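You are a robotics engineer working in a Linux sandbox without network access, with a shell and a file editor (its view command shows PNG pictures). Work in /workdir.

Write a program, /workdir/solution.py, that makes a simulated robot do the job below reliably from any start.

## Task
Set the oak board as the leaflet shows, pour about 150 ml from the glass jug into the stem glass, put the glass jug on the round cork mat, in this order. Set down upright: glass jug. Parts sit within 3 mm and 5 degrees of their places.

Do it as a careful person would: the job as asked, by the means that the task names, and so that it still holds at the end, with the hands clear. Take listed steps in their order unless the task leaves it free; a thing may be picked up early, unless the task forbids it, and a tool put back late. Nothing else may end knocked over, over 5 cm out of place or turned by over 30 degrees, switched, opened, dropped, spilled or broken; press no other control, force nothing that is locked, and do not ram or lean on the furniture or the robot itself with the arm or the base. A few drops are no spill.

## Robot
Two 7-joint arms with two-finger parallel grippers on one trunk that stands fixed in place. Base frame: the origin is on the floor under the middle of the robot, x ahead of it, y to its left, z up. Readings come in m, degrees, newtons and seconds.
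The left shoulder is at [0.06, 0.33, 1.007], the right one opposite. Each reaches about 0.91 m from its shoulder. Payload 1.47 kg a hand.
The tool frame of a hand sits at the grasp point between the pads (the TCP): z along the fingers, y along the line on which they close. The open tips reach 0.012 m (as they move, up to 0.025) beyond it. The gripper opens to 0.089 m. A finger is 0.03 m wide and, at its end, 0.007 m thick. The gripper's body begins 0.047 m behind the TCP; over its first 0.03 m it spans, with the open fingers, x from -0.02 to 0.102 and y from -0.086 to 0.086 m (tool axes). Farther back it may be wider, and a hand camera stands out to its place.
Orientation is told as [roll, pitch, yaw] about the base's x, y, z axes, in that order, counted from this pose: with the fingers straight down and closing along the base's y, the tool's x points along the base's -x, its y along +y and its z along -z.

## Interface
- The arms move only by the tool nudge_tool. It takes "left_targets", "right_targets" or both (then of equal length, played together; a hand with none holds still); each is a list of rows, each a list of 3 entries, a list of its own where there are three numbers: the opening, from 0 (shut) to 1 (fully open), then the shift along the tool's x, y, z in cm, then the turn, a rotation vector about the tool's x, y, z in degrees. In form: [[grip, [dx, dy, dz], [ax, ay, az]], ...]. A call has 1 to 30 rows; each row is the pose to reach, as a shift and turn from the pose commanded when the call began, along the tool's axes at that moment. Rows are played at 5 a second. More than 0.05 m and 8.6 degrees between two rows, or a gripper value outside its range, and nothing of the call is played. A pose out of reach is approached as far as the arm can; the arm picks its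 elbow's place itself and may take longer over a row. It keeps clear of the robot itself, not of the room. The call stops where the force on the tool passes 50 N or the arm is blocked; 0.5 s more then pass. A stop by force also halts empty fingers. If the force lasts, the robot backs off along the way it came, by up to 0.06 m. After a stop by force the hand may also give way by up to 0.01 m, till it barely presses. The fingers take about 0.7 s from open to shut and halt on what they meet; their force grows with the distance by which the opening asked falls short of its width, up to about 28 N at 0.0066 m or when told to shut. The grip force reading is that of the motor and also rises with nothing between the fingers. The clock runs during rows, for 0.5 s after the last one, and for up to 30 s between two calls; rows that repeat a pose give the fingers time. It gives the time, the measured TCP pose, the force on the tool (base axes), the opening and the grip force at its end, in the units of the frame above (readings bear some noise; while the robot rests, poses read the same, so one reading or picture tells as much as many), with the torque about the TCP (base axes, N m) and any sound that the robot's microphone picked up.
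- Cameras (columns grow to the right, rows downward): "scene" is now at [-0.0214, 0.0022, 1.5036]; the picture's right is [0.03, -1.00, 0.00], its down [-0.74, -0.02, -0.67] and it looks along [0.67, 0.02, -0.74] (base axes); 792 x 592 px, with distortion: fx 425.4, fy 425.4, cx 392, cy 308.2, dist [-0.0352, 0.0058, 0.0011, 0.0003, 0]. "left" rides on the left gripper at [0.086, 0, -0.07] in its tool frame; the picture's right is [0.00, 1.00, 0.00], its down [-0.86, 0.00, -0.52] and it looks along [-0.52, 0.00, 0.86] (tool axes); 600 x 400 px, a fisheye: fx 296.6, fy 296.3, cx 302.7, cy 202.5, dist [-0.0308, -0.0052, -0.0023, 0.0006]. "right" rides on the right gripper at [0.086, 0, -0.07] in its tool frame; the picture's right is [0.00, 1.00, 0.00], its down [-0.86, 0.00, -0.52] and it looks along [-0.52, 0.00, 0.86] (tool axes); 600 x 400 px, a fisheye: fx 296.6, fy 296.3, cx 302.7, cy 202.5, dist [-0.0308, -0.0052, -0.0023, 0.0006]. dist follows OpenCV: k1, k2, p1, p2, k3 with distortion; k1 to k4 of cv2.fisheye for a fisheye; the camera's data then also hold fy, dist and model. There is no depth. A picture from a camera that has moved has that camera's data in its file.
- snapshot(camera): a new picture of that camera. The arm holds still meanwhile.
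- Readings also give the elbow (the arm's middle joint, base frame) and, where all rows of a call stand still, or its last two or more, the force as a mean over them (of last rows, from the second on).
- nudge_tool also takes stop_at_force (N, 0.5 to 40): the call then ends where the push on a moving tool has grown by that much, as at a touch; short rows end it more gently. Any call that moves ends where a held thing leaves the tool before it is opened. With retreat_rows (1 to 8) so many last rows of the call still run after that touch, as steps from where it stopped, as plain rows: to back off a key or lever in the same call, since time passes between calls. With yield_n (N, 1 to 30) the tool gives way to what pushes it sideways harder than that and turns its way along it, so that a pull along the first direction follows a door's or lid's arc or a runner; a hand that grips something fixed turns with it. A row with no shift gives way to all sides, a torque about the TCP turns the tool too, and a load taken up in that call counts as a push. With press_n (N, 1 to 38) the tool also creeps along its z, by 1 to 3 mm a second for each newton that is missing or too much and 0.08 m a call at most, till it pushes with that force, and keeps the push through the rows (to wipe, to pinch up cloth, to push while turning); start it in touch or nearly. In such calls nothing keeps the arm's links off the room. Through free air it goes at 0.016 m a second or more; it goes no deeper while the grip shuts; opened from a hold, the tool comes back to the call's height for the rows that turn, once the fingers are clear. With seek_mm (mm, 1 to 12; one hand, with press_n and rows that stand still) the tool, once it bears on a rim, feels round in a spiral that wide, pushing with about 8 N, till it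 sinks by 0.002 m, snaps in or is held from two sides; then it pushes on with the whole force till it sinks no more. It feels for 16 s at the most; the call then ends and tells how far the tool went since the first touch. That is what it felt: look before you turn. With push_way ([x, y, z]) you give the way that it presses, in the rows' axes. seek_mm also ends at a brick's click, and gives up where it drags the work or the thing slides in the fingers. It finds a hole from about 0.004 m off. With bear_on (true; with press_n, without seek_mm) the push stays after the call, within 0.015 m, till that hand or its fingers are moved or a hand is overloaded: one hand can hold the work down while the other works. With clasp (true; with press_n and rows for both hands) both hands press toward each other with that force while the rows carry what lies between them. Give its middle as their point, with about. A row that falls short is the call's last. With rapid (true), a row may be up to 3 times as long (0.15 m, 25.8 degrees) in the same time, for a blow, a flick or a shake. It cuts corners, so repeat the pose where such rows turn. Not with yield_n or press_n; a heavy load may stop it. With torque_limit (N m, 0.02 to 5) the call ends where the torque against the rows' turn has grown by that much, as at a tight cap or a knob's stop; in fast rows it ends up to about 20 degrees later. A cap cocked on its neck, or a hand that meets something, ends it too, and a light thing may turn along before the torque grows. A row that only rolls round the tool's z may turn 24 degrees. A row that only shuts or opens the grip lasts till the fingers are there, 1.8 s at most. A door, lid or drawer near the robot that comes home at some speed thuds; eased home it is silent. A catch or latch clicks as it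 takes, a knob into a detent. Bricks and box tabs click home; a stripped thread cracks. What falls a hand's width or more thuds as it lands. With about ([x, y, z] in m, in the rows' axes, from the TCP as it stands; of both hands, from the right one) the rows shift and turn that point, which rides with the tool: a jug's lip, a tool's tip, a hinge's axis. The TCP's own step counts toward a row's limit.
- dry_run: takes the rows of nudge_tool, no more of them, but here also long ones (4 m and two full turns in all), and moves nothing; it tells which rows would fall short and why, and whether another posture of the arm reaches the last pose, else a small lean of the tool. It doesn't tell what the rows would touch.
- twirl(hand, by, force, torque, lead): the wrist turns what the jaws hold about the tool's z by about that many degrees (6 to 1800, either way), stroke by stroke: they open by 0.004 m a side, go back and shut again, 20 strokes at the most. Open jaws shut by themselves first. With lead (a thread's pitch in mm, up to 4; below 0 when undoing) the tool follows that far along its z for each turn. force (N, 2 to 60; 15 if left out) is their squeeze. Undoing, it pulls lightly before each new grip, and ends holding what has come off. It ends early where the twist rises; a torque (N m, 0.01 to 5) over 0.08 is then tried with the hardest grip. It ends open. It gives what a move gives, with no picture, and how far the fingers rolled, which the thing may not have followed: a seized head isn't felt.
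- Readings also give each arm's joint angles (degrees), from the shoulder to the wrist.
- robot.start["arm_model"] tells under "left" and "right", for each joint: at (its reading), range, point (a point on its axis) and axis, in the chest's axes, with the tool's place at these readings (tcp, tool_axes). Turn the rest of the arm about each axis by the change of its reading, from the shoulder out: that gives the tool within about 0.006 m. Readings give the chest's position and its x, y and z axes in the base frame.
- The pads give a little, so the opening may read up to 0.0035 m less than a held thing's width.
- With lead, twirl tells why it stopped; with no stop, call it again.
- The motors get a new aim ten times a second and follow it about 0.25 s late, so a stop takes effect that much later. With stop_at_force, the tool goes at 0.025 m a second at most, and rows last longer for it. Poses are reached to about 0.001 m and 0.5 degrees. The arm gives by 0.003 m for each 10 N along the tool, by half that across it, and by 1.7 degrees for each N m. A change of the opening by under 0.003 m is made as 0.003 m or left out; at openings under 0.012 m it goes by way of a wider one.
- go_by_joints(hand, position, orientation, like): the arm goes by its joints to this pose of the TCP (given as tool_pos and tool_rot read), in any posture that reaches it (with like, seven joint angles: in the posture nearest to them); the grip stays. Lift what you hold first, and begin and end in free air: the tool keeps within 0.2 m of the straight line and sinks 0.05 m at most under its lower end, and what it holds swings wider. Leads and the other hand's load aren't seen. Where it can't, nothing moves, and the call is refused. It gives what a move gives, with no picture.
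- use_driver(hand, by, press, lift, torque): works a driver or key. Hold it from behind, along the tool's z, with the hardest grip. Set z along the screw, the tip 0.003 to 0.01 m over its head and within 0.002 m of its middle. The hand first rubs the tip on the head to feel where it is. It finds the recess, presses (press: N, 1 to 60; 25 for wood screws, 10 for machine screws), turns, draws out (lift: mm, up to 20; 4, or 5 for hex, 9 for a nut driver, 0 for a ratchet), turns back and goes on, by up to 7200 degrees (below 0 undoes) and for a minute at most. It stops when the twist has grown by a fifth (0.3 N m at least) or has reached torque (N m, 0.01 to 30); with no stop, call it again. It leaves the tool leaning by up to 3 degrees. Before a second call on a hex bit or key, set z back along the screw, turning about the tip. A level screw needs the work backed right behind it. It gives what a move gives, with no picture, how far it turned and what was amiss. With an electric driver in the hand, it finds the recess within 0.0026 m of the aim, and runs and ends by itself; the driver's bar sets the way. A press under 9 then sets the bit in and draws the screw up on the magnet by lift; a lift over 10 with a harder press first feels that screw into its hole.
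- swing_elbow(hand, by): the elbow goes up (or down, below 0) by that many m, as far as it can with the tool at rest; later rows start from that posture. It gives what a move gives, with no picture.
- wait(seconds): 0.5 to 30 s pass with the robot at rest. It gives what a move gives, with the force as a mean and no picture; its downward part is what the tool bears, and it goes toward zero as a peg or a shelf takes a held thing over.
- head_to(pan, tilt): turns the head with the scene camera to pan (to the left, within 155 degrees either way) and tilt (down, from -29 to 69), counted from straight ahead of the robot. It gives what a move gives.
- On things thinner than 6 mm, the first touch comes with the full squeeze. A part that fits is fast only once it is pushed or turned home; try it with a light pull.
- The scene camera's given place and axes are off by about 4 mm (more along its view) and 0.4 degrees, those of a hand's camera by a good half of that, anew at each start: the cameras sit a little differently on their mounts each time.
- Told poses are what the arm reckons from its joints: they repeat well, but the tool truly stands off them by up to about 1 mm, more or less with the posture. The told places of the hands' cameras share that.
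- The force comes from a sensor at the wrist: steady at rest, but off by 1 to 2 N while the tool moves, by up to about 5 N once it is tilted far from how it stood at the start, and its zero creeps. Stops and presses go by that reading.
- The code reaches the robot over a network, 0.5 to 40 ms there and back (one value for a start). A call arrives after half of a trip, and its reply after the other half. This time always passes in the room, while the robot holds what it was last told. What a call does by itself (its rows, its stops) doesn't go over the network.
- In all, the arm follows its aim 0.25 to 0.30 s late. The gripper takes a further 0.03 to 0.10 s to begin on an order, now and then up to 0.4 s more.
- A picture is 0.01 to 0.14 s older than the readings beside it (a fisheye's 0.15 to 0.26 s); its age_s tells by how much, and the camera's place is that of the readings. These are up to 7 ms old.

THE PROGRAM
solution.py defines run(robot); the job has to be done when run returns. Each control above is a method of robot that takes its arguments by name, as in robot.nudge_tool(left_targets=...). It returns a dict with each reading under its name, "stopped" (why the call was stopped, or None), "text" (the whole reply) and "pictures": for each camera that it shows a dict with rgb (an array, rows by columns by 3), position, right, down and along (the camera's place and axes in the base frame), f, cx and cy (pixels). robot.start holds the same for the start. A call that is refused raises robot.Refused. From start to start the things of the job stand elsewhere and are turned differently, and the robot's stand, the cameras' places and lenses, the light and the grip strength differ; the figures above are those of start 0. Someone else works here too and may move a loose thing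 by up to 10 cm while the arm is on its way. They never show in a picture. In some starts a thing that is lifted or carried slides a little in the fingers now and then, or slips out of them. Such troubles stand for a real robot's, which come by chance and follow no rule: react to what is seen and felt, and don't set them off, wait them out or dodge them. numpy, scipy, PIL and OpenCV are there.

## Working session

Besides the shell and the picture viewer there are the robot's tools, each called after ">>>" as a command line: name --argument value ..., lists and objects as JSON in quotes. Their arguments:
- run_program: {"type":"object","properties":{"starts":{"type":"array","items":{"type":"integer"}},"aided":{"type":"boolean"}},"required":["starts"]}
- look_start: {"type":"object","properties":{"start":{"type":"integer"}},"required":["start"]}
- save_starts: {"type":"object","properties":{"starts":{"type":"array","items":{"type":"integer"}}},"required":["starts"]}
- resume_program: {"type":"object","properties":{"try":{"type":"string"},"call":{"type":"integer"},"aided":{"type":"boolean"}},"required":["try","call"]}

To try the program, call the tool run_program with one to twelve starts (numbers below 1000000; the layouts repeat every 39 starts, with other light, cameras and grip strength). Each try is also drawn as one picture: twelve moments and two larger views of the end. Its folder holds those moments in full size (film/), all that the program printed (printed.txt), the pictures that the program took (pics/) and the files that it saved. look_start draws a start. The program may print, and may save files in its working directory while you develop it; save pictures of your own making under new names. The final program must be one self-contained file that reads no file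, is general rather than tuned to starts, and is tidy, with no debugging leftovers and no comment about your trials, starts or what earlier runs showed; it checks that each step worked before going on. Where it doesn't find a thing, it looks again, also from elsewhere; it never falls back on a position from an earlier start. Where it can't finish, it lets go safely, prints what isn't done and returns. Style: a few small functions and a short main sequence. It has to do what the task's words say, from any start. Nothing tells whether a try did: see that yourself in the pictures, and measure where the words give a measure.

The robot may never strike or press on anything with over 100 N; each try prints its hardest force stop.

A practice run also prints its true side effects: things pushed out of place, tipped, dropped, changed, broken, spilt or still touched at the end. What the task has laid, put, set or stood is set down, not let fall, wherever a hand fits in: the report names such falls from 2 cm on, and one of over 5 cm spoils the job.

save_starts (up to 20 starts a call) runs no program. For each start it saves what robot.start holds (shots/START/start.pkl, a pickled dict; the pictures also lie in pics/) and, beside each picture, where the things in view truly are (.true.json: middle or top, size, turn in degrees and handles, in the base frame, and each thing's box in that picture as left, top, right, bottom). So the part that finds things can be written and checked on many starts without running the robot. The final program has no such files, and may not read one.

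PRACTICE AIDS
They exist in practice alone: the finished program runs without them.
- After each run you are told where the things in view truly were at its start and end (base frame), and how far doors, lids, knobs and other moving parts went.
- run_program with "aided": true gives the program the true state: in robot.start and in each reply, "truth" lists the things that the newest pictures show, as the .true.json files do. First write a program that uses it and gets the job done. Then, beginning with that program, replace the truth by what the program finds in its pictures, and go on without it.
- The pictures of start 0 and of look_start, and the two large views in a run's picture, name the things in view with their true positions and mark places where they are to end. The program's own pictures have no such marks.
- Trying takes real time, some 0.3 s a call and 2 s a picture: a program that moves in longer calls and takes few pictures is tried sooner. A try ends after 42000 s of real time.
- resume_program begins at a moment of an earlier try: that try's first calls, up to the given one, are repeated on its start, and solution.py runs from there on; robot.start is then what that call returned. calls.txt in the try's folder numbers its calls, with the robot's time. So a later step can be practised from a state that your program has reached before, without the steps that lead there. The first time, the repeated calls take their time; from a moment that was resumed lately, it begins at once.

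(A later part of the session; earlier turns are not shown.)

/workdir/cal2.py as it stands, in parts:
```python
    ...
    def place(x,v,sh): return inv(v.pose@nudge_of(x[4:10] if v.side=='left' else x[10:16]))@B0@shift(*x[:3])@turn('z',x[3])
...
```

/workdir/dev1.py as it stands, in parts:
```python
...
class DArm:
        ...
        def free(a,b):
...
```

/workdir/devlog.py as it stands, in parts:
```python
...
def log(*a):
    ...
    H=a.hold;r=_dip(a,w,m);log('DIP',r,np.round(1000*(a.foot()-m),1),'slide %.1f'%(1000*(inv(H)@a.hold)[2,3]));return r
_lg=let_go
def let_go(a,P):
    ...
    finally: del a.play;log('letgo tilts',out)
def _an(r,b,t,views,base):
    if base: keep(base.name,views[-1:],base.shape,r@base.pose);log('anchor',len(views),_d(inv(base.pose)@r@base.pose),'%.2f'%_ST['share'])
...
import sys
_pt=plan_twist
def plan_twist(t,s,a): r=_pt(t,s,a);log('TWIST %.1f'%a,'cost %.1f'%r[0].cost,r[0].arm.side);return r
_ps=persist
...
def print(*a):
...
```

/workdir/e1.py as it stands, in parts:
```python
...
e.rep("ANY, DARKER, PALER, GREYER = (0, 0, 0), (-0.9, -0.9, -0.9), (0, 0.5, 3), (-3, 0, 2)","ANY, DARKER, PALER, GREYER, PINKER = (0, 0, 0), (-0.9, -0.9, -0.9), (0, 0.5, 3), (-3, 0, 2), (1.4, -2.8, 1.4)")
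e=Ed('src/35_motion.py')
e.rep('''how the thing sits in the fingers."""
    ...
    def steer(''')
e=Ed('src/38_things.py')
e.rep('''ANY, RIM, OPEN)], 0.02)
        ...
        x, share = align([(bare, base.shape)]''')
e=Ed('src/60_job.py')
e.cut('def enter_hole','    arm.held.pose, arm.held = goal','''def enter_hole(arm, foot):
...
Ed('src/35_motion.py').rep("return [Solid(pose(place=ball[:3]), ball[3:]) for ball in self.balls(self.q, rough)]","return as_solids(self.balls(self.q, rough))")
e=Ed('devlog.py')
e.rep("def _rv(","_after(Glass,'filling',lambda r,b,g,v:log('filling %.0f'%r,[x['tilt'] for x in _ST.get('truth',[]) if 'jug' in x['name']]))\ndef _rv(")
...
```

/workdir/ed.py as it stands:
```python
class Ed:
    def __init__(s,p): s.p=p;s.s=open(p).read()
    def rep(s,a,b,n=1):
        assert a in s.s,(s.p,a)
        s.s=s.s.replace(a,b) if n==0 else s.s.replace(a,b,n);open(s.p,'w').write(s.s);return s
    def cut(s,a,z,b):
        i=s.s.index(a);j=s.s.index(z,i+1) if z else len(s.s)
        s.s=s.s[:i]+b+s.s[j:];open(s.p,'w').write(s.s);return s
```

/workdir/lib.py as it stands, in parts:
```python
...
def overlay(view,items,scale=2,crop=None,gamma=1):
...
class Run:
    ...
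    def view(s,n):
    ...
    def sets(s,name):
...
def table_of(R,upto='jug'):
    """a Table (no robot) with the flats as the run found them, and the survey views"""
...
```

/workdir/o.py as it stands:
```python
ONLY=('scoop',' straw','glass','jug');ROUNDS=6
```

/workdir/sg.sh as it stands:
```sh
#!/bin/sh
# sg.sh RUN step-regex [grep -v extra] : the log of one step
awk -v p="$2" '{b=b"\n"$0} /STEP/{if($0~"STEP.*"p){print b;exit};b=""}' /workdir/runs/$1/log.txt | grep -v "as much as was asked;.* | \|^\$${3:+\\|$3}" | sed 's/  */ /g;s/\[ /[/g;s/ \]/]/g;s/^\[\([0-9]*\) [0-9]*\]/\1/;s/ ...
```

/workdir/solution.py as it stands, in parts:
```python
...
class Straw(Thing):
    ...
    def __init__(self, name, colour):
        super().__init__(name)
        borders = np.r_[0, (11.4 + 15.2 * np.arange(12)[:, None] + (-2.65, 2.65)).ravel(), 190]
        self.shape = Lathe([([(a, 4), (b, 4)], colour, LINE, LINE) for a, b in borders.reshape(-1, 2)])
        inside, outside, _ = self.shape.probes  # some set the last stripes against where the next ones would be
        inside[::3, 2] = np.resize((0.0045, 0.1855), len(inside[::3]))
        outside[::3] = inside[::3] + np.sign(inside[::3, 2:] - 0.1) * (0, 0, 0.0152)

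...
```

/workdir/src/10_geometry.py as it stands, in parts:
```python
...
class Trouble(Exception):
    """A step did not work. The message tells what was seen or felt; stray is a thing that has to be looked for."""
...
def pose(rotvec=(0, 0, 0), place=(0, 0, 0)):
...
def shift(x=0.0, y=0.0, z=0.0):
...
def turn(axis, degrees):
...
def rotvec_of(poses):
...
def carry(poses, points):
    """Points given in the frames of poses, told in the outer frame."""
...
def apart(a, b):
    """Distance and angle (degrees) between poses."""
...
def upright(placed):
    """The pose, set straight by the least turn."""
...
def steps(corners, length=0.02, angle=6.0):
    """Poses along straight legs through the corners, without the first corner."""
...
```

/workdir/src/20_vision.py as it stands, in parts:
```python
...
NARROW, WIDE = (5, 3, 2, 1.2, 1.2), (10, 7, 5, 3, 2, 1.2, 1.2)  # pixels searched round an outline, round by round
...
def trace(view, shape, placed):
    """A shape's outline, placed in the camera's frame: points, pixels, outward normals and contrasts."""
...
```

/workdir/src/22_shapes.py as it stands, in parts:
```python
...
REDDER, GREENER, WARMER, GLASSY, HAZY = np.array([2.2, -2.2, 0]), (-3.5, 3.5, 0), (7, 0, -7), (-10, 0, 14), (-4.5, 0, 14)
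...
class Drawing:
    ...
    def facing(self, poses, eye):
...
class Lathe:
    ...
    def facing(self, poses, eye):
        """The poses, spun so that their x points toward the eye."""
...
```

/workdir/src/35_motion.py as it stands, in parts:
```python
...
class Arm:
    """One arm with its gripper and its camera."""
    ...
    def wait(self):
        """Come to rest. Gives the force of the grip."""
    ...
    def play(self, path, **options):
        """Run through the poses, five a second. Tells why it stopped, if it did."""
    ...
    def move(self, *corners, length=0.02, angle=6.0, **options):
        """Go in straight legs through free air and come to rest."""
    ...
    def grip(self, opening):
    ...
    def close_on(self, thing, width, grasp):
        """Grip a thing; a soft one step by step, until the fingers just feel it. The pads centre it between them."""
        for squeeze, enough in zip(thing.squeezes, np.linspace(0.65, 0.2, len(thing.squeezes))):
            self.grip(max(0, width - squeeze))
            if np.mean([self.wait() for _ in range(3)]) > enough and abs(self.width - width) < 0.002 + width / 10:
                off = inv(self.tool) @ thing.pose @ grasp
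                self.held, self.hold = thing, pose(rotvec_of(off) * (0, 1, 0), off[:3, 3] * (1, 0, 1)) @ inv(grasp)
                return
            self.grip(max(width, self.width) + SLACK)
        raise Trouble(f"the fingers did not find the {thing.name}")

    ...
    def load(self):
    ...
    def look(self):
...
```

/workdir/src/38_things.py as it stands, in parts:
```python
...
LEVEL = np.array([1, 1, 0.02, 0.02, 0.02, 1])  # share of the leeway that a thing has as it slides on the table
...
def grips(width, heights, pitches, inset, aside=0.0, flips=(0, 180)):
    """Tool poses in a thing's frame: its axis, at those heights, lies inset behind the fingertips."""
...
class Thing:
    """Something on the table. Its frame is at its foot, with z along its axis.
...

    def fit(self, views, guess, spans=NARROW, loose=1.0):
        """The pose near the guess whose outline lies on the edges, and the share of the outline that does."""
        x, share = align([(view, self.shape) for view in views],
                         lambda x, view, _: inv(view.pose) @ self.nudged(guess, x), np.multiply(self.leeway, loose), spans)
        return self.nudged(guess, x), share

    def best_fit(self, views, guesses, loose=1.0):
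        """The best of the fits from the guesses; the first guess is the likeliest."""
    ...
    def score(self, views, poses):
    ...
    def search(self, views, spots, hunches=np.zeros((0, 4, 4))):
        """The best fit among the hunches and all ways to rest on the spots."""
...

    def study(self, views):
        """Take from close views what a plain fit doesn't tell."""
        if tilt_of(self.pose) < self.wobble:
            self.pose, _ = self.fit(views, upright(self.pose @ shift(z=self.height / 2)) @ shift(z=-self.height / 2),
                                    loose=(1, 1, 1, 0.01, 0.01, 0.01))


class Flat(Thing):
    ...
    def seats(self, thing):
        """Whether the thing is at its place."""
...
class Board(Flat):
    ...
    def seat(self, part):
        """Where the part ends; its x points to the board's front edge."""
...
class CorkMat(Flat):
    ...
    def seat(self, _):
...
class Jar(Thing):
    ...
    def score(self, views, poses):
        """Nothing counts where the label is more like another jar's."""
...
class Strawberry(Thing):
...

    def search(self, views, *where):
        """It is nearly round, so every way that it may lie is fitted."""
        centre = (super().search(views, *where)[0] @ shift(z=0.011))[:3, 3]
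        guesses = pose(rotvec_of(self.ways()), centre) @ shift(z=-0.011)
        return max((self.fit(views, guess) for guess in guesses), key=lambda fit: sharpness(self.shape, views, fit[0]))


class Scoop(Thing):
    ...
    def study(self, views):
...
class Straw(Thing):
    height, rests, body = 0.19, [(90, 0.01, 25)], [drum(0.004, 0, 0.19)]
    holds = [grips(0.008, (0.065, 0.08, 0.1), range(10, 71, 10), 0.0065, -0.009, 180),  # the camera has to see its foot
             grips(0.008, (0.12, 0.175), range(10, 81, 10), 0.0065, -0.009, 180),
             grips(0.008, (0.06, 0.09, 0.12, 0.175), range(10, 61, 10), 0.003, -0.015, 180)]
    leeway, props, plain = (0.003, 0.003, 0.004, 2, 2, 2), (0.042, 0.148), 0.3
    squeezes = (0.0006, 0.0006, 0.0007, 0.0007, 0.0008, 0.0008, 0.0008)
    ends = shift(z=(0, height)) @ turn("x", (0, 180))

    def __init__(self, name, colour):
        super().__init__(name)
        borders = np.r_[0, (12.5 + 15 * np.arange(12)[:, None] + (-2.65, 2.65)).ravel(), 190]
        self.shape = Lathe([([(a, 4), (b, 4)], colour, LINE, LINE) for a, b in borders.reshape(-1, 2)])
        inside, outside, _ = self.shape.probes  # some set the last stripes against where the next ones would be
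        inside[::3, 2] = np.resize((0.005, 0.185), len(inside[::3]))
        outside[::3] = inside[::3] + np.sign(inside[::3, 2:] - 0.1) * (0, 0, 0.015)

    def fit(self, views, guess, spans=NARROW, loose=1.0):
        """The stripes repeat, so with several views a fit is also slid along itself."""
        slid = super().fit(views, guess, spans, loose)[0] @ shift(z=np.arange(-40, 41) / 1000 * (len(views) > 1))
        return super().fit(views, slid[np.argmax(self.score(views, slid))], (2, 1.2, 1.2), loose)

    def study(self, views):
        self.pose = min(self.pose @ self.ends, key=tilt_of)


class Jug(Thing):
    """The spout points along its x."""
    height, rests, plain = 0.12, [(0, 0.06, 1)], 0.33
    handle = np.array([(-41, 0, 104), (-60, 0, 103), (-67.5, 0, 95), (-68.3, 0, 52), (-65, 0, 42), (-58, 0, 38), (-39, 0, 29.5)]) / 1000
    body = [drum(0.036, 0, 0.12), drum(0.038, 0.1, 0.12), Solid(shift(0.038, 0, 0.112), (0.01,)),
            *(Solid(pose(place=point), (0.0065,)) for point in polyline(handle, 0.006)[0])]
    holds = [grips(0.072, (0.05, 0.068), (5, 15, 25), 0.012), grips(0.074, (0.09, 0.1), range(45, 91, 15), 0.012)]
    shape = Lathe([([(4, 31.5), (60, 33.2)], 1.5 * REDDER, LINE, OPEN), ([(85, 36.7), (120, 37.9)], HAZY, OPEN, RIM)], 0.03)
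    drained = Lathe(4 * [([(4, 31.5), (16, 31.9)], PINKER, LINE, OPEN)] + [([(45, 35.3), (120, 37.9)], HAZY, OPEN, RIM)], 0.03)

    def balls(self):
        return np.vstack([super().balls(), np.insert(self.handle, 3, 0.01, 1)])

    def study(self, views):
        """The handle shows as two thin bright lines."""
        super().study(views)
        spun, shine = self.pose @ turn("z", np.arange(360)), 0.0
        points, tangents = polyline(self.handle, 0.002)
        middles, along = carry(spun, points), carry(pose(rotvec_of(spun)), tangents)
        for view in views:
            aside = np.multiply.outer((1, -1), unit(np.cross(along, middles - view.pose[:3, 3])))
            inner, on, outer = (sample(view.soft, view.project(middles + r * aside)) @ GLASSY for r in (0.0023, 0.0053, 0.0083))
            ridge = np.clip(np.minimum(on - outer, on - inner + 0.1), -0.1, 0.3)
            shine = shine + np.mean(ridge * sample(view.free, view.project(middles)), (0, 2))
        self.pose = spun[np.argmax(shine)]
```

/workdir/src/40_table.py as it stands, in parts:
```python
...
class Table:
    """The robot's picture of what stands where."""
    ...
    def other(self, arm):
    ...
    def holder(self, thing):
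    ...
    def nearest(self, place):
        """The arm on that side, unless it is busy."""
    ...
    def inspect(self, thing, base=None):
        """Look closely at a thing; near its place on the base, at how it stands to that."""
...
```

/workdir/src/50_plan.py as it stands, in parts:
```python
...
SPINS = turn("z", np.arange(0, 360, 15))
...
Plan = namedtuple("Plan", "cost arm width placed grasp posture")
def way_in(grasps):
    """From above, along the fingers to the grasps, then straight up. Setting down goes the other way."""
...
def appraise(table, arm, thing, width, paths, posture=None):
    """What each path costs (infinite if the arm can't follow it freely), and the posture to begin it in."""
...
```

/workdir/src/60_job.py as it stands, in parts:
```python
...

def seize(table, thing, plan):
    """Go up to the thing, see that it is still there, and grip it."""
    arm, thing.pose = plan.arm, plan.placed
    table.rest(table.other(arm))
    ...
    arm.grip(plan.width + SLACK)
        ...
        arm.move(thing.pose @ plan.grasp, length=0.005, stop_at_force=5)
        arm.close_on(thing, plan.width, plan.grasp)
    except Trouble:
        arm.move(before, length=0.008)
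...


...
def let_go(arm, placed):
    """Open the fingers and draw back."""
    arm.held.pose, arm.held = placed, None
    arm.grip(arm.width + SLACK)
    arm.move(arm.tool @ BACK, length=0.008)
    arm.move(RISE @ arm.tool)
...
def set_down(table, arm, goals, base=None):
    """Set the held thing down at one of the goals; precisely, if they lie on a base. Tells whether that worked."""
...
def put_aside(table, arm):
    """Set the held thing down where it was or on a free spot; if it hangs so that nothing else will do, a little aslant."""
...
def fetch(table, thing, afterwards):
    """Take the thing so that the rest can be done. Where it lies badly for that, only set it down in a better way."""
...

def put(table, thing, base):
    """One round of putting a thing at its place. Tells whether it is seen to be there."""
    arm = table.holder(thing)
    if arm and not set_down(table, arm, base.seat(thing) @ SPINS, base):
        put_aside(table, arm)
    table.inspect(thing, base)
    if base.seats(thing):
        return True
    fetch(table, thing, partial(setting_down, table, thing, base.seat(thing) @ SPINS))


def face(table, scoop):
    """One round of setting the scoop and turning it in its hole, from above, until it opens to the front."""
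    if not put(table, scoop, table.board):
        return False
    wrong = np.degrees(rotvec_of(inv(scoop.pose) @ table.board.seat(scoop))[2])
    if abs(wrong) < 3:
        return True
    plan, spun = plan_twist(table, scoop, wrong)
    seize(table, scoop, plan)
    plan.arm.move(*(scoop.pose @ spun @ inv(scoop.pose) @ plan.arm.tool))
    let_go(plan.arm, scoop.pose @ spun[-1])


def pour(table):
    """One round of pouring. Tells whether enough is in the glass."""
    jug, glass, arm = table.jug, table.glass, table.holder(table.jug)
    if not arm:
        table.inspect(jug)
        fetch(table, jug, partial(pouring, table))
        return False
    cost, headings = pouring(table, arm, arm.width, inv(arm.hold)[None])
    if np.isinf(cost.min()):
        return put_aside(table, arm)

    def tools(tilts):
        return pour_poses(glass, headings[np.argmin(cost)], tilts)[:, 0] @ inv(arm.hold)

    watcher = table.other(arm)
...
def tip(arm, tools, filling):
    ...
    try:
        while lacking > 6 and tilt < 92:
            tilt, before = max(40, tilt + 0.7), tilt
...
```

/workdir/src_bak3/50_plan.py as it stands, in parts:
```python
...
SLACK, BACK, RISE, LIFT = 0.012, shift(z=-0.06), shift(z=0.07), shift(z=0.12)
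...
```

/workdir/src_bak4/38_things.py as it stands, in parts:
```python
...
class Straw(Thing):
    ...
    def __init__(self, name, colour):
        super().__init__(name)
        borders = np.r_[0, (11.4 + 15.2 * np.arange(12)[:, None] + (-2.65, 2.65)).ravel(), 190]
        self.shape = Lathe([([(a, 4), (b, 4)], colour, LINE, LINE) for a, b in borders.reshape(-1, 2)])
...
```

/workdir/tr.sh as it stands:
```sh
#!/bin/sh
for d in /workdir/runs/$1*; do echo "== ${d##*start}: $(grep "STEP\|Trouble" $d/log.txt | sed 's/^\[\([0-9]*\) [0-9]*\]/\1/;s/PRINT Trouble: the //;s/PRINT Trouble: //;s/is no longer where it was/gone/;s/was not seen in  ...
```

```bash
cd /workdir && python3 - <<'E'
from ed import Ed
Ed('src/38_things.py').rep("(11.4 + 15.2 * np.arange(12)","(12.5 + 15 * np.arange(12)").rep("(0, 0, 0.0152)","(0, 0, 0.015)").rep("(0.0045, 0.1855)","(0.005, 0.185)")
E
cat > wt.py <<'E'
"""wt.py RUN name: refit logged watch views: own only / helper only / both, relative to the logged fit"""
from lib import *
R=Run(sys.argv[1]);t,_=table_of(R)
for w in [w for w in R.L['watch'] if sys.argv[2] in w[1]][::int(sys.argv[3])][:14]:
    th=[p for p in t.loose if p.name==w[1]][0];V=[]
    for k,P,fr,hole in w[5]: v=R.view(k);v.pose=P;v.hole=hole;v.free=np.float32(np.unpackbits(fr)[:v.free.size].reshape(v.free.shape));V.append(v)
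    J,s0=th.best_fit(V,[w[3]]);a,s1=Thing.fit(th,V[:1],J);b,s2=Thing.fit(th,V[1:],J)
    F,H=(th.shape.facing(J,v.pose[:3,3]) for v in V);E=np.outer((0,th.height),(0,0,1));d=lambda F,a:np.round(1000*(carry(inv(F)@a,E)-E).ravel()[:4],1)
    print(w[0],'old',d(F,w[4])[:3],'own',d(F,a),'helper',d(H,b)[:3],'%.2f %.2f %.2f'%(s0,s1,s2),'at %.0f z %.0f'%(np.degrees(rotvec_of(inv(F)@H)[2]),1000*carry(inv(F),V[0].pose[None,:3,3])[0,2]))
E
python3 wt.py 037_start127 'red straw' 4 | sed 's/  */ /g'; python3 wt.py 037_start132 'red straw' 7 | sed 's/  */ /g'
```

```text
287 old [-1.7 0.2 0.4] own [ 0.2 0. -0. 0.2] helper [-1.9 0.5 0.4] 0.55 0.60 0.54 at 43 z 63
309 old [-1.6 -0.2 0.4] own [ 0. -0. 0. -0.1] helper [-2.2 0.8 0.2] 0.57 0.63 0.51 at 44 z 57
333 old [-2.3 0.2 0.6] own [-0.4 0.1 -0. 0.7] helper [-2.8 -0.4 0.1] 0.53 0.63 0.50 at 43 z 42
355 old [-2.1 0.5 0.7] own [ 0.1 0.1 -0. 0.5] helper [-1.6 0.8 0.3] 0.52 0.58 0.49 at 43 z 37
471 old [ 0. -0.1 0.1] own [-0. 1.6 0.2 0.3] helper [-0.3 0. -0. ] 0.56 0.62 0.52 at 104 z 204
495 old [ 0.3 -1. -0.1] own [0.6 0.5 0.4 1.4] helper [ 0.2 -0. 0. ] 0.54 0.61 0.55 at 103 z 196
519 old [ 1.1 -4.5 -0.5] own [ 0.4 -0.1 0.1 -0.9] helper [-0.4 0. -0.2] 0.54 0.69 0.52 at 104 z 188
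543 old [ 0.8 -3.9 -0.3] own [0. 0.1 0.7 0.5] helper [-0.1 0.1 -0. ] 0.50 0.65 0.53 at 104 z 183
704 old [-1.6 0.1 -0.8] own [0.1 0.2 0.1 0.1] helper [-1.1 0.2 -0.3] 0.54 0.57 0.45 at 58 z 181
726 old [-1.6 -0. -0.5] own [ 0.1 -0.3 0.2 0.4] helper [-1.7 0.6 -0.4] 0.55 0.60 0.52 at 58 z 173
750 old [-2. 0.1 -0.7] own [-0. 0. 0.2 0.4] helper [-0.7 -0.2 -0.3] 0.56 0.68 0.45 at 59 z 164
304 old [-0.9 0.2 -0.1] own [-0.2 -0.1 -0. 0.9] helper [-1.6 -0. 0.2] 0.59 0.61 0.59 at -63 z 107
393 old [-0.9 0.1 -0.1] own [ 0. -0.1 0. 0.3] helper [-1.7 0. -0.1] 0.63 0.62 0.59 at -70 z 152
433 old [-0.8 -0.1 0.1] own [ 0.1 -0. 0.1 0.5] helper [-1.1 -0.3 -0. ] 0.61 0.65 0.51 at -71 z 128
492 old [-0.7 -0.1 -0. ] own [-0.2 -0.2 0.1 0.9] helper [-2.4 -0.2 -0.1] 0.61 0.59 0.59 at -102 z 147
602 old [-0.8 0.1 -0.2] own [ 0. -0.1 -0.1 -0.3] helper [-1.6 -0.5 -0.1] 0.59 0.66 0.49 at -73 z 137
644 old [-0.6 -0. 0.1] own [ 0. -0.1 0.1 0.3] helper [-1.3 -0.1 -0. ] 0.63 0.68 0.49 at -74 z 131
780 old [-0.6 0.3 0.1] own [-0.2 -0. -0.2 -0.9] helper [-1.7 0.2 -0. ] 0.61 0.61 0.58 at -71 z 153
818 old [-1. -0. 0.] own [-0.1 -0. 0. 0.2] helper [-1.6 0.8 -0.1] 0.64 0.69 0.53 at -72 z 123
907 old [-1. 0.2 -0.1] own [-0.1 -0.1 -0.1 -0.5] helper [-1. 0.5 0.5] 0.61 0.63 0.57 at -72 z 152
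947 old [-0.8 0. 0. ] own [0.1 0. 0. 0.2] helper [-2.1 -0.1 0.6] 0.60 0.70 0.52 at -74 z 127
1022 old [ 0.1 -0.1 0.5] own [-0.2 -0. -0.1 0.1] helper [-0.6 0.3 1.2] 0.50 0.66 0.44 at -87 z 150
```

```bash
cd /workdir && cat > q.py <<'E'
import pickle,glob,numpy as np
for r in sorted(glob.glob('runs/0[123]*/log.pkl')):
    try: L=pickle.load(open(r,'rb'))
    except Exception: continue
    for key in ('red paper','green paper'):
        seq=[]
        for v in L['views']:
            if not isinstance(v,tuple) or len(v)<5 or not v[4]: continue
            for x in v[4]:
                if key in x['name'] and abs(x['centre'][2]-.8445)<.0011:
                    t=min(x['tilt'],180-x['tilt'])
                    if not seq or seq[-1][0]!=t: seq.append([t,v[0],v[0]])
                    seq[-1][2]=v[0]
        if seq: print(r[5:-8],key[:3],' '.join('%d:%d-%d'%tuple(s) for s in seq)[:150])
E
python3 q.py
```

```text
033_start117 gre 10:1043-1412
033_start119 red 10:850-1707
033_start122 gre 0:1414-1552
033_start127 red 2:915-954 7:981-2356
033_start127 gre 8:1098-2356
033_start132 red 9:1061-1120
033_start132 gre 9:1504-1526 8:1554-1702 27:2108-2605
033_start148 red 7:1069-1087
033_start148 gre 0:1345-1495
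035_start127 gre 1:838-838 0:840-1075
037_start127 gre 1:912-919 2:924-931 5:954-955 4:960-967 7:1169-1197 1:1267-1290 0:1295-1296 2:1305-1313 7:1315-1342 3:1406-1413 6:1418-1419 7:1424-1431 6:1436-1437 7:
037_start132 red 1:331-331 4:333-333 8:335-361 0:408-409 1:414-427 2:432-445 3:450-463 4:468-469 8:526-547 7:553-553 2:613-614 3:619-626 4:631-644 5:649-662 7:712-712 
037_start132 gre 1:1170-1171 2:1182-1183 3:1188-1189 4:1206-1225 1:1403-1404 2:1427-1434
```

```bash
cd /workdir && python3 - <<'E'
from ed import Ed
Ed('src/38_things.py').cut('''    def fit(self, views, guess, spans=NARROW, loose=1.0):
        """The stripes repeat''','''    def study(self, views):
        self.pose = min(self.pose @ self.ends''','''    def search(self, views, *where):
        """The stripes repeat, so the best fit is also slid along itself."""
        slid = super().search(views, *where)[0] @ shift(z=np.arange(-50, 51) / 1000)
        return self.fit(views, slid[np.argmax(self.score(views, slid))], (2, 1.2, 1.2))

''').rep("leeway, props, plain = (0.003, 0.003, 0.004, 2, 2, 2), (0.042, 0.148), 0.3","leeway, props, plain = (0.003, 0.003, 0.004, 2, 2, 2), (0.042, 0.148), 0.3\n    top = grips(0.0122, (0.18,), range(30, 76, 15), 0.012, -0.004)")
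Ed('src/50_plan.py').cut('def plan_twist',None,'''def plan_guiding(table, thing, sides, goal):
    """How to take a standing thing at its top from one of those sides and move it to the goal, or part of the way; and the steps of that."""
    grasps, near = (turn("z", sides)[:, None] @ thing.top.tools).reshape(-1, 4, 4), table.nearest(thing.pose[:3, 3])
    whole = np.array([thing.pose, *steps([thing.pose, goal], angle=5)])
    for part, arm in product((1, 2, 4), (near, table.other(near))):
        way = whole[:1 + max(1, len(whole) // part)]
        tools = way[:, None] @ grasps
        cost, starts = appraise(table, arm, thing, thing.top.width, np.concatenate([way_in(tools[0])[:-4], tools, way_in(tools[-1])[-5::-1]]))
        i = np.argmin(cost)
        if np.isfinite(cost[i]):
            return Plan(cost[i], arm, thing.top.width, thing.pose, grasps[i], starts[i]), inv(thing.pose) @ way
    raise Trouble(f"no way to the top of the {thing.name}")
''')
Ed('src/60_job.py').rep('''def seize(table, thing, plan):
    """Go up to the thing, see that it is still there, and grip it."""''','''def seize(table, thing, plan, loosely=False):
    """Go up to the thing, see that it is still there, and grip it, or only close the fingers loosely round it."""''').rep('''        arm.close_on(thing, plan.width, plan.grasp)
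''','''        if loosely:
            arm.grip(plan.width)
        else:
            arm.close_on(thing, plan.width, plan.grasp)
''').rep('''    """Open the fingers and draw back."""
    arm.held.pose, arm.held = placed, None
    arm.grip(arm.width + SLACK)
''','''    """Open the fingers, first only so far that they still keep the thing from toppling, and draw back."""
    arm.held.pose, arm.held, width = placed, None, arm.width
    arm.grip(width + 0.005)
    draw_back(arm, width)


def draw_back(arm, width):
    for _ in range(3):
        arm.wait()
    arm.grip(width + SLACK)
''').cut('def put(table, thing, base):','def pour(table):','''def put(table, thing, base):
    """One round of putting a thing at its place. Tells whether it is seen to be there."""
    arm = table.holder(thing)
    if arm and not set_down(table, arm, base.seat(thing) @ SPINS, base):
        put_aside(table, arm)
    table.inspect(thing, base)
    if base.seats(thing):
        return True
    if isinstance(thing, Straw) and apart(thing.pose, base.seat(thing))[0] < 0.005:
        straighten(table, thing)
    else:
        fetch(table, thing, partial(setting_down, table, thing, base.seat(thing) @ SPINS))


def straighten(table, straw):
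    """Push a straw that leans in its hole upright with one finger, while the other keeps it from going over."""
    lean = np.degrees(np.arctan2(*straw.pose[2, 1::-1]))
    plan, way = plan_guiding(table, straw, (lean - 90, lean + 90), upright(straw.pose))
    seize(table, straw, plan, loosely=True)
    plan.arm.move(straw.pose @ way[-1] @ plan.grasp, length=0.001)
    straw.pose = straw.pose @ way[-1]
    draw_back(plan.arm, plan.width)


def face(table, scoop):
    """One round of setting the scoop and turning it in its hole, from above, until it opens to the front."""
    if not put(table, scoop, table.board):
        return False
    wrong = np.degrees(rotvec_of(inv(scoop.pose) @ table.board.seat(scoop))[2])
    if abs(wrong) < 3:
        return True
    plan, way = plan_guiding(table, scoop, (-15, 0, 15, 165, 180, 195), scoop.pose @ turn("z", wrong))
    seize(table, scoop, plan)
    plan.arm.move(*(scoop.pose @ way @ inv(scoop.pose) @ plan.arm.tool))
    let_go(plan.arm, scoop.pose @ way[-1])


''')
Ed('devlog.py').rep("""_pt=plan_twist
def plan_twist(t,s,a): r=_pt(t,s,a);log('TWIST %.1f'%a,""","""_pt=plan_guiding
def plan_guiding(t,s,a,g): r=_pt(t,s,a,g);log('GUIDE %.1f'%apart(s.pose,g)[1],""").cut("_lg=let_go","def _an(","""_lg=draw_back
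def draw_back(a,w):
    if 'paper' not in _ST.get('busy',''): return _lg(a,w)
    out=[]
    def see(): a.look();out.extend([x['tilt'] for x in _ST.get('truth',[]) if _ST['busy'] in x['name']])
    def pl(*x,**k): r=Arm.play(a,*x,**k);see();return r
    see();a.play=pl
    try: _lg(a,w)
    finally: del a.play;log('letgo tilts',out)
""")
E
cat > lean.py <<'E'
_ins=Table.inspect;_once=set()
def _ins2(t,th,b=None):
    _ins(t,th,b)
    if isinstance(th,Straw) and b and b.seats(th) and th not in _once: _once.add(th);th.pose=th.pose@turn('z',np.random.uniform(0,360))@turn('y',9)@turn('z',70)
Table.inspect=_ins2
E
echo "ONLY=(' straw',);ROUNDS=6" > o.py; ./build.sh only.py lean.py o.py devlog.py; python3 td.py 10; grep "GUIDE\|SEATS" /tmp/log.txt | cut -c1-100; ./build.sh only.py o.py devlog.py
```

```text
1762 solution.py
13
Done.
[118 103] GUIDE 9.0 cost 0.6 left
[149 138] SEATS red straw [0. 0. 0.] [  0.   -0.  -48.2] err [  34.2 -212.    86. ] tilt 0.0/90
[238 219] GUIDE 9.0 cost 0.6 left
[269 253] SEATS green straw [-0.  0.  0.] [ 0.   0.  84.9] err [ -75.8 -254.    86. ] tilt 0.0/90
1757 solution.py
```

```bash
cd /workdir && for r in 127 132; do grep -B5 "did not come\|did not find" runs/037_start$r/log.txt | grep -v "anchor\|find " | sed 's/  */ /g;s/^\[\([0-9]*\) [0-9]*\]/\1/' | cut -c1-110;  grep -A3 "did not come" runs/037_start$r/log.txt | grep "find " | cut -c1-110; done; W=115 ./sg.sh 037_start127 "pour" "anchor\|follow\|filling" | tail -12;  W=115 ./sg.sh 037_start127 "put jug" "follow" | head -14; for r in 127 132; do grep filling runs/037_start$r/log.txt | tail -14 | awk '{printf "%s ",$4}'; echo; done
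```

```text
631 squeeze asked 7.3 got 7.9 F 0.0 0.3 0.8
636 squeeze asked 7.3 got 7.9 F 0.3 0.4 0.1
641 squeeze asked 7.2 got 7.9 F 0.4 0.1 0.7
642 closed 7.9 F 0.7
653 letgo tilts [[90], [90], [90], [90], [90]]
653 PRINT Trouble: the red straw did not come along
[664 841] find red straw True score 0.80 share 0.55 err [0.5 1.2 0. ] tilt 89.9/90 2.2s
1542 squeeze asked 7.2 got 8.1 F 0.2 0.2 0.5
1547 squeeze asked 7.2 got 8.1 F 0.1 0.2 0.5
1552 squeeze asked 7.2 got 8.1 F 0.1 0.3 0.3
1553 closed 8.1 F 0.3
1564 letgo tilts [[90], [90], [90], [90], [90]]
1564 PRINT Trouble: the green straw did not come along
--
1736 squeeze asked 7.3 got 8.1 F 0.5 0.0 0.1
1741 squeeze asked 7.3 got 8.1 F 0.7 0.2 0.1
1746 squeeze asked 7.2 got 8.1 F 0.3 0.3 0.4
1751 squeeze asked 7.2 got 8.1 F 0.0 0.2 0.1
1756 squeeze asked 7.2 got 8.1 F 0.0 0.1 0.0
--
1796 squeeze asked 7.3 got 8.1 F 0.2 0.2 0.0
1801 squeeze asked 7.2 got 8.1 F 0.1 0.0 0.2
1806 squeeze asked 7.2 got 8.1 F 0.3 0.7 0.1
1807 closed 8.1 F 0.1
1818 letgo tilts [[95], [90], [90], [90], [90]]
1818 PRINT Trouble: the green straw did not come along
[1575 1930] find green straw True score 0.71 share 0.42 err [-0.1 -0.9 -0. ] tilt 90.2/90 2.4s
1583 PRINT FAILED put green straw
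1601 watch ADOPT [-0.4 -0.7 1.4] 1.9deg sh 0.51 err [-0.7 -1.4 0.4] tilt 95.6/85 side 0.8 0.27
1622 watch [-0. -0.2 0.3] 0.2deg sh 0.51 err [-0.2 -2.1 -0.5] tilt 96.1/84 side 0.9 0.26
1627 steer off [0. -0.1 2.] [1.19, -0.01, -0.03]
1636 letgo tilts [[84], [84], [84], [84], [84]]
1650 find jug + 0.39 0.59 err [19. 1.6 1.4] tilt 0.2/0
1650 plan jug cost 2.64 left 0.072 pitch 5 camup 1.0 z 0.069 [-41. 42. 3. 98. 69. 98. -142.]
1662 squeeze asked 0.0 got 73.3 F 27.9 28.0 27.5
1663 closed 73.3 F 27.5
1672 watch [0.8 -2.3 -2.1] 1.1deg sh 0.42 err [17.1 -8.9 -1.3] tilt 1.2/0 side 1.0 0.28
1784 STEP pour +
1797 anchor 3 [-0. 0. 0.] [-0. 0. -0.] 0.53
1802 anchor 1 [0.1 0.1 0.] [0. 0. 0.] 0.46
1804 watch ADOPT [-3.3 6.6 -1.6] 3.5deg sh 0.52 err [13.5 -8.9 -0.8] tilt 3.8/0 side 0.7 0.21
1817 anchor 3 [-0. 0. 0.] [-0. 0. -0.] 0.17
1822 anchor 1 [0.9 0.1 0.] [0. 0. 0.] 0.50
1824 watch [-1. -0.3 1.1] 1.3deg sh 0.50 err [15.2 -4.2 1.5] tilt 0.9/4 side 0.7 0.28
1828 steer off [0.1 -0.2 27.2] [-0.42, -0.21, -1.4]
1830 steer off [0.2 -0.1 27.1] [-0.51, -0.33, -0.49]
1830 T: the jug does not go down
1841 anchor 3 [-0. 0. 0.] [-0. 0. -0.] 0.19
1846 anchor 1 [0.7 0.2 0.1] [0. 0. 0.] 0.52
1848 watch [-0.2 -0.5 1.4] 0.4deg sh 0.51 err [14.9 -6.2 1.6] tilt 0.3/4 side 0.7 0.28
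1852 steer off [-0.2 -0.2 27.3] [-0.39, -0.1, -0.55]
1854 steer off [-0.3 -0.4 27.] [-0.55, -0.22, 0.85]
81 86 95 110 112 115 116 120 126 141 130 138 144 166 
78 83 90 93 99 108 111 117 116 129 133 139 144 155 
```

```bash
cd /workdir && python3 - <<'E'
from ed import Ed
Ed('src/35_motion.py').rep("self.grip(max(width, self.width) + SLACK)","self.grip(max(width, self.width) + self.dice.uniform(0.005, SLACK))")
Ed('src/60_job.py').rep("while lacking > 6 and","while lacking > 12 and")
Ed('src/38_things.py').rep("height, rests, plain = 0.12, [(0, 0.06, 1)], 0.33","height, rests, plain, play = 0.12, [(0, 0.06, 1)], 0.33, 0.008")
E
./build.sh only.py o.py devlog.py; python3 td.py 15
```

```text
1757 solution.py
13
Done.
```

>>> run_program --starts '[127,132,119,122]' --aided true

```text
start 127: the program ran to its end; ended at 654 s after 458 calls; force stops 0; side effects: none; picture: runs/038_start127/film.png
truly, at the start (base frame, m): oak board middle [0.642, -0.036, 0.752], turned -89.0 degrees; stem glass middle [0.713, 0.386, 0.833], turned 3.0 degrees; jar of sesame seeds middle [0.594, -0.41, 0.79], turned 103.0 degrees; jar of hemp seeds middle [0.339, -0.477, 0.76], turned 98.0 degrees; jar of chia seeds middle [0.597, -0.288, 0.79], turned 116.0 degrees; covered dish of goji berries middle [0.524, -0.309, 0.77], turned -69.0 degrees; garnish strawberry middle [0.618, -0.465, 0.761], turned -89.0 degrees; wooden seed scoop middle [0.436, -0.373, 0.762], turned 94.0 degrees; red paper straw middle [0.663, 0.221, 0.759], turned 93.0 degrees; green paper straw middle [0.661, 0.261, 0.759], turned 93.0 degrees; glass jug middle [0.579, 0.378, 0.808], turned 93.0 degrees; round cork mat top [0.441, 0.014, 0.748], turned -99.0 degrees
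truly, at the end (base frame, m): oak board middle [0.642, -0.036, 0.752], turned -89.0 degrees; stem glass middle [0.713, 0.386, 0.833], turned 3.0 degrees; jar of sesame seeds middle [0.594, -0.41, 0.79], turned 103.0 degrees; jar of hemp seeds middle [0.339, -0.477, 0.76], turned 98.0 degrees; jar of chia seeds middle [0.597, -0.288, 0.79], turned 116.0 degrees; covered dish of goji berries middle [0.524, -0.309, 0.77], turned -69.0 degrees; garnish strawberry middle [0.618, -0.465, 0.761], turned -89.0 degrees; wooden seed scoop middle [0.436, -0.373, 0.762], turned 94.0 degrees; red paper straw middle [0.693, -0.002, 0.845], turned -125.0 degrees; green paper straw middle [0.586, 0.005, 0.845], turned -126.0 degrees; glass jug middle [0.579, 0.378, 0.808], turned 93.0 degrees; round cork mat top [0.441, 0.014, 0.748], turned -99.0 degrees; dark grey board middle [0.528, -0.393, 0.749], turned -85.0 degrees; dark grey board middle [0.657, 0.322, 0.749], turned 3.0 degrees
FAILED put red straw
Done.

start 132: the program ran to its end; ended at 480 s after 333 calls; force stops 0; side effects: none; picture: runs/038_start132/film.png
truly, at the start (base frame, m): oak board middle [0.569, 0.011, 0.752], turned -87.0 degrees; stem glass middle [0.469, 0.448, 0.833], turned 53.0 degrees; jar of sesame seeds middle [0.525, -0.335, 0.79], turned 147.0 degrees; jar of hemp seeds middle [0.535, -0.263, 0.79], turned -73.0 degrees; jar of chia seeds middle [0.393, -0.388, 0.79], turned 32.0 degrees; covered dish of goji berries middle [0.447, -0.275, 0.77], turned -115.0 degrees; garnish strawberry middle [0.409, -0.179, 0.761], turned 92.0 degrees; wooden seed scoop middle [0.375, -0.268, 0.762], turned 90.0 degrees; red paper straw middle [0.561, 0.303, 0.759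], turned 143.0 degrees; green paper straw middle [0.529, 0.327, 0.759], turned 143.0 degrees; glass jug middle [0.387, 0.341, 0.808], turned 143.0 degrees; round cork mat top [0.388, 0.014, 0.748], turned -75.0 degrees
truly, at the end (base frame, m): oak board middle [0.569, 0.011, 0.752], turned -87.0 degrees; stem glass middle [0.469, 0.448, 0.833], turned 53.0 degrees; jar of sesame seeds middle [0.525, -0.335, 0.79], turned 147.0 degrees; jar of hemp seeds middle [0.535, -0.263, 0.79], turned -73.0 degrees; jar of chia seeds middle [0.393, -0.388, 0.79], turned 32.0 degrees; covered dish of goji berries middle [0.447, -0.275, 0.77], turned -115.0 degrees; garnish strawberry middle [0.409, -0.179, 0.761], turned 92.0 degrees; wooden seed scoop middle [0.375, -0.268, 0.762], turned 90.0 degrees; red paper straw middle [0.624, 0.058, 0.845], turned -80.0 degrees; green paper straw middle [0.512, 0.057, 0.845], turned -35.0 degrees; glass jug middle [0.387, 0.341, 0.808], turned 143.0 degrees; round cork mat top [0.388, 0.014, 0.748], turned -75.0 degrees; dark grey board middle [0.48, 0.364, 0.749], turned 53.0 degrees; dark grey board middle [0.466, -0.294, 0.749], turned -88.0 degrees
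FAILED put green straw
Done.

start 119: the program ran to its end; ended at 688 s after 478 calls; force stops 0; side effects: none; picture: runs/038_start119/film.png
truly, at the start (base frame, m): oak board middle [0.731, 0.051, 0.752], turned -88.0 degrees; stem glass middle [0.646, 0.323, 0.833], turned -158.0 degrees; jar of sesame seeds middle [0.634, -0.211, 0.79], turned -2.0 degrees; jar of hemp seeds middle [0.595, -0.068, 0.76], turned 178.0 degrees; jar of chia seeds middle [0.7, -0.25, 0.79], turned -90.0 degrees; covered dish of goji berries middle [0.54, -0.383, 0.767], turned -72.0 degrees; garnish strawberry middle [0.662, -0.151, 0.761], turned -148.0 degrees; wooden seed scoop middle [0.53, -0.221, 0.762], turned 89.0 degrees; red paper straw middle [0.642, 0.495, 0.759], turned -68.0 degrees; green paper straw middle [0.657, 0.458, 0.759], turned -68.0 degrees; glass jug middle [0.771, 0.373, 0.808], turned -68.0 degrees; round cork mat top [0.554, 0.029, 0.748], turned -110.0 degrees
truly, at the end (base frame, m): oak board middle [0.731, 0.051, 0.752], turned -88.0 degrees; stem glass middle [0.646, 0.324, 0.833], turned -158.0 degrees; jar of sesame seeds middle [0.634, -0.211, 0.79], turned -2.0 degrees; jar of hemp seeds middle [0.595, -0.068, 0.76], turned 178.0 degrees; jar of chia seeds middle [0.7, -0.25, 0.79], turned -90.0 degrees; covered dish of goji berries middle [0.54, -0.383, 0.767], turned -72.0 degrees; garnish strawberry middle [0.662, -0.151, 0.761], turned -148.0 degrees; wooden seed scoop middle [0.53, -0.221, 0.762], turned 89.0 degrees; red paper straw middle [0.798, 0.102, 0.844], turned -59.0 degrees; green paper straw middle [0.662, 0.091, 0.845], turned 6.0 degrees; glass jug middle [0.771, 0.373, 0.808], turned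 -68.0 degrees; round cork mat top [0.554, 0.029, 0.748], turned -110.0 degrees; dark grey board middle [0.68, 0.402, 0.749], turned -158.0 degrees
FAILED put red straw
FAILED put green straw
Done.

start 122: the program ran to its end; ended at 552 s after 384 calls; force stops 0; side effects: none; picture: runs/038_start122/film.png
truly, at the start (base frame, m): oak board middle [0.665, -0.064, 0.752], turned -88.0 degrees; stem glass middle [0.633, 0.412, 0.833], turned 43.0 degrees; jar of sesame seeds middle [0.556, -0.501, 0.79], turned 127.0 degrees; jar of hemp seeds middle [0.484, -0.471, 0.79], turned 0.0 degrees; jar of chia seeds middle [0.654, -0.333, 0.79], turned 26.0 degrees; covered dish of goji berries middle [0.574, -0.39, 0.77], turned -123.0 degrees; garnish strawberry middle [0.53, -0.268, 0.757], turned -75.0 degrees; wooden seed scoop middle [0.48, -0.372, 0.762], turned 89.0 degrees; red paper straw middle [0.699, 0.253, 0.759], turned 133.0 degrees; green paper straw middle [0.672, 0.283, 0.759], turned 133.0 degrees; glass jug middle [0.535, 0.32, 0.808], turned 133.0 degrees; round cork mat top [0.48, -0.044, 0.748], turned -88.0 degrees
truly, at the end (base frame, m): oak board middle [0.665, -0.064, 0.752], turned -88.0 degrees; stem glass middle [0.633, 0.412, 0.833], turned 43.0 degrees; jar of sesame seeds middle [0.556, -0.501, 0.79], turned 127.0 degrees; jar of hemp seeds middle [0.484, -0.471, 0.79], turned 0.0 degrees; jar of chia seeds middle [0.654, -0.333, 0.79], turned 26.0 degrees; covered dish of goji berries middle [0.574, -0.39, 0.77], turned -123.0 degrees; garnish strawberry middle [0.53, -0.268, 0.757], turned -75.0 degrees; wooden seed scoop middle [0.48, -0.372, 0.762], turned 89.0 degrees; red paper straw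 middle [0.719, -0.019, 0.845], turned -110.0 degrees; green paper straw middle [0.608, -0.02, 0.845], turned -66.0 degrees; glass jug middle [0.535, 0.32, 0.808], turned 133.0 degrees; round cork mat top [0.48, -0.044, 0.748], turned -88.0 degrees; dark grey board middle [0.57, -0.4, 0.749], turned -90.0 degrees; dark grey board middle [0.63, 0.327, 0.749], turned 43.0 degrees
Done.
```

```bash
cd /workdir && ./tr.sh 038
```

```text
== 119: ; 200 red straw gone; 251 red straw nowhere; 282 STEP put red straw False; 381 green straw gone; 434 glass gonex3; 476 STEP put green straw False
== 122: ; 130 red straw gonex2; 328 green straw gone
== 127: ; 141 red straw gonex5; 326 STEP put red straw False
== 132: ; 246 green straw gonex4; 331 STEP put green straw False
```

```bash
cd /workdir; for r in 127 132 119 122; do echo "== $r"; grep "DIP\|letgo\|seated\|SEATS\|steer" runs/038_start$r/log.txt | sed 's/  */ /g;s/\[ /[/g;s/ \]/]/g;s/^\[\([0-9]*\) [0-9]*\]/\1/;s/ err.*tilt//;s/steer off \(\[[^]]*\]\).*/st\1/;s/not seated [a-z]* straw//' | uniq -f7 | cut -c1-60 | tr '\n' ';' | cut -c1-900; echo; done; W=120 ./sg.sh 038_start127 "red straw" "anchor\|squeeze\|watch" | sed -n '14,30p'
```

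```text
== 127
109 DIP True [0.2 0.1 -8.9] slide 0.0;113 st[0.6 0. 0.1];126 letgo tilts [172, 172, 172, 172, 172];135  [-0.4 -0.6 1.2] [-4.3 7. 74.6] 0.0/172;399 DIP True [0.8 0.5 -8.4] slide 0.0;403 st[-0.1 0. 0.1];416 letgo tilts [179, 176, 173, 173, 173];426  [0.3 0.3 1.7] [5.9 -4.1 74.7] 0.0/173;447 letgo tilts [180, 180, 180, 180, 180];456 SEATS green straw [0.2 0.4 1.3] [-0.2 0.2 74.8] 0.0/180;

== 132
91 DIP True [-0.3 -0.2 -9.5] slide 0.0;95 st[0.1 -0. -0.];108 letgo tilts [0, 0, 0, 0, 0];117 SEATS red straw [-0.3 -0. 1.2] [-0.4 0.1 74.7] 0.0/0;184 DIP True [-0.1 0.2 -8.7] slide 0.0;188 st[0.3 -0.2 -0.3];201 letgo tilts [179, 173, 173, 173, 173];210  [0.9 -1.1 2.1] [-9.1 5.8 164.6] 0.0/173;231 letgo tilts [180, 178, 178, 178, 178];240  [1.1 -0.6 1.5] [-0.7 -3.2 164.9] 0.0/178;

== 119
107 DIP True [-0. -0.4 -8.9] slide 0.0;111 st[0.3 0.5 0.8];124 letgo tilts [8, 8, 8, 8, 8];133  [-0.8 0.2 2.2] [7.4 2.2 -0.5] 0.0/8;154 letgo tilts [8, 8, 8, 8, 8];163  [0.7 0.3 2.2] [10.2 -0.8 -135.] 0.0/8;185 letgo tilts [3, 9, 9, 9, 9];194  [0.4 -1.5 2.5] [-8.9 0.8 45.5] 0.0/9;282 letgo tilts [1, 9, 9, 9, 9];348 DIP True [0.1 -0. -9.] slide -0.0;352 st[0.4 0.3 -0.4];365 letgo tilts [7, 7, 7, 7, 7];375  [1. -1.5 2.6] [-8.4 4.7 134.7] 0.0/7;425 letgo tilts [0, 3, 8, 8, 8];

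== 122
93 DIP True [0. -0.3 -8.7] slide -0.1;97 st[-0.1 0.1 0.3];110 letgo tilts [179, 175, 171, 171, 171];122  [0.7 0.7 1.7] [10.6 4.2 -134.7] 0.1/171;214 letgo tilts [179, 180, 180, 180, 180];225 SEATS red straw [0.3 0.1 1.4] [0. -0.1 -135.] 0.1/180;293 DIP True [0.2 1.1 -9.1] slide -0.0;297 st[0.9 -0.7 0.];310 letgo tilts [180, 175, 171, 171, 171];322  [-0. -1.3 2.2] [-4.7 11.2 134.1] 0.1/171;373 letgo tilts [180, 180, 180, 179, 180];382 SEATS green straw [-0.1 -0.9 0.9] [-0.2 0.4 134.4] 0.1/1;

141 T: the red straw is no longer where it was
156 find red straw False 0.35 0.34 err [0.5 0.5 -0.4] tilt 7.6/172
168 find red straw + 0.39 0.42 err [-0.2 0.7 0.6] tilt 7.8/172
178 follow red straw + 0.44 0.37 err [0.3 0.7 1.] tilt 7.7/172
178 not seated red straw [-0. -1.1 2.7] [-4.5 7. 74.7] err [4.4 11.8 -0.8] tilt 0.0/172
178 GUIDE 7.7 cost 0.7 left
186 follow red straw False 0.00 0.00 err [0.3 0.7 1.] tilt 7.7/172
186 T: the red straw is no longer where it was
201 find red straw False 0.34 0.31 err [0.3 0.7 1.] tilt 7.7/172
213 find red straw + 0.38 0.45 err [-0.4 0.7 0.8] tilt 7.6/172
222 follow red straw + 0.43 0.34 err [0.3 0.9 1.] tilt 7.7/172
222 not seated red straw [-0.2 -1.2 2.6] [-4.4 7.1 74.6] err [4.4 11.8 -0.8] tilt 0.0/172
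222 GUIDE 7.7 cost 0.8 left
230 follow red straw False 0.33 0.00 err [0.3 0.9 1.] tilt 7.7/172
230 T: the red straw is no longer where it was
247 find red straw False 0.34 0.31 err [0.3 0.9 1.] tilt 7.7/172
259 find red straw + 0.36 0.43 err [-0.4 0.4 1.1] tilt 7.5/172
```

```bash
cd /workdir && cat > q.py <<'E'
from lib import *
ims=[]
for r,n in (('127',141),('132',246),('119',200),('122',328)):
    R=Run('038_start'+r);k,nm,P,V=[s for s in R.sets('straw') if s[0]==n][0];th=Straw(nm,REDDER if 'red' in nm else GREENER)
    print(r,th.best_fit(V,[P],.3*LEVEL)[1],th.best_fit(V,[P],.5)[1],len(trace(V[0],th.shape,inv(V[0].pose)@P)[0]));ims.append(overlay(V[0],[(th.shape,P)],2,190))
cv2.imwrite('v/a.png',np.hstack(ims)[:,:,::-1])
E
python3 q.py
```

```text
127 0.0 0.0 0
132 0.2716090832808305 0.3054714193966309 224
119 0.12146458292025508 0.15427996473718186 227
122 0.18534450910791528 0.24723186555420854 218
```

View /workdir/v/a.png

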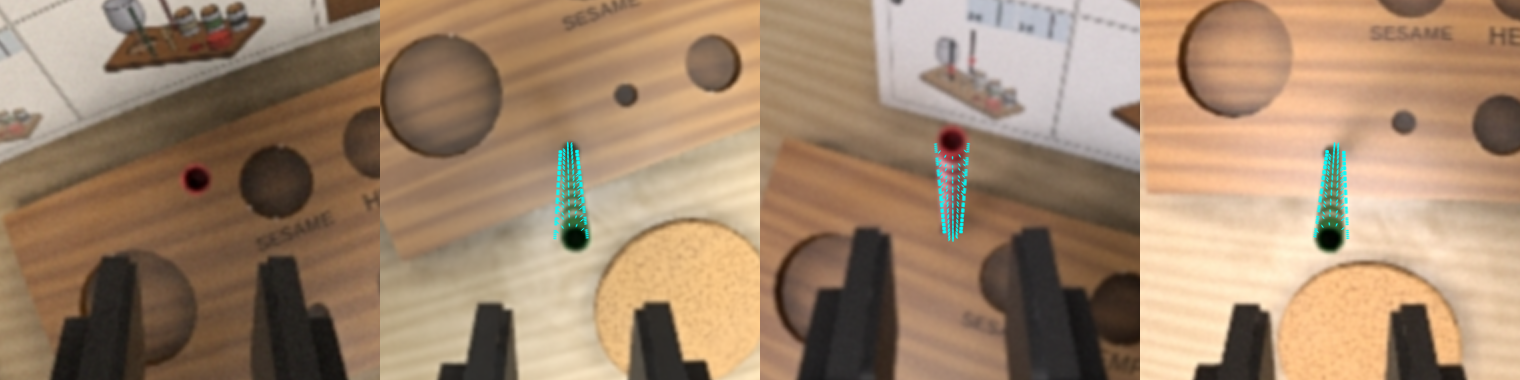

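```bash
cd /workdir && sed -n 412,426p runs/038_start119/calls.txt | awk '{printf "%s %s %s; ",$1,$2,$4}'; cat > q.py <<'E'
from lib import *
rows=[[],[]]
for r,n in (('119',154),('119',185),('119',282),('119',425),('132',231),('127',447),('122',214),('122',373)):
    R=Run('038_start'+r);ns=[k for k in sorted(R.V) if k<=n][-5:]
    for row,k in zip(rows,ns):
        v=R.view(k);im=np.uint8(np.clip(v.rgb[175:305,255:350]*1.5,0,255));im=cv2.resize(im,None,fx=2,fy=2,interpolation=cv2.INTER_CUBIC);cv2.putText(im,'%s %d'%(r,k),(2,14),0,.5,(255,255,0));row.append(im)
cv2.imwrite('v/a.png',np.vstack([np.hstack(r) for r in rows])[:,:,::-1])
E
python3 q.py
```

```text
412 594.8 nudge_tool; 413 600.6 nudge_tool; 414 600.6 snapshot; 415 601.7 wait; 416 602.7 wait; 417 603.8 wait; 418 605.1 nudge_tool; 419 605.1 snapshot; 420 607.7 nudge_tool; 421 607.8 snapshot; 422 609.6 nudge_tool; 423 609.6 snapshot; 424 611.2 nudge_tool; 425 611.2 snapshot; 426 613.2 go_by_joints; 
```

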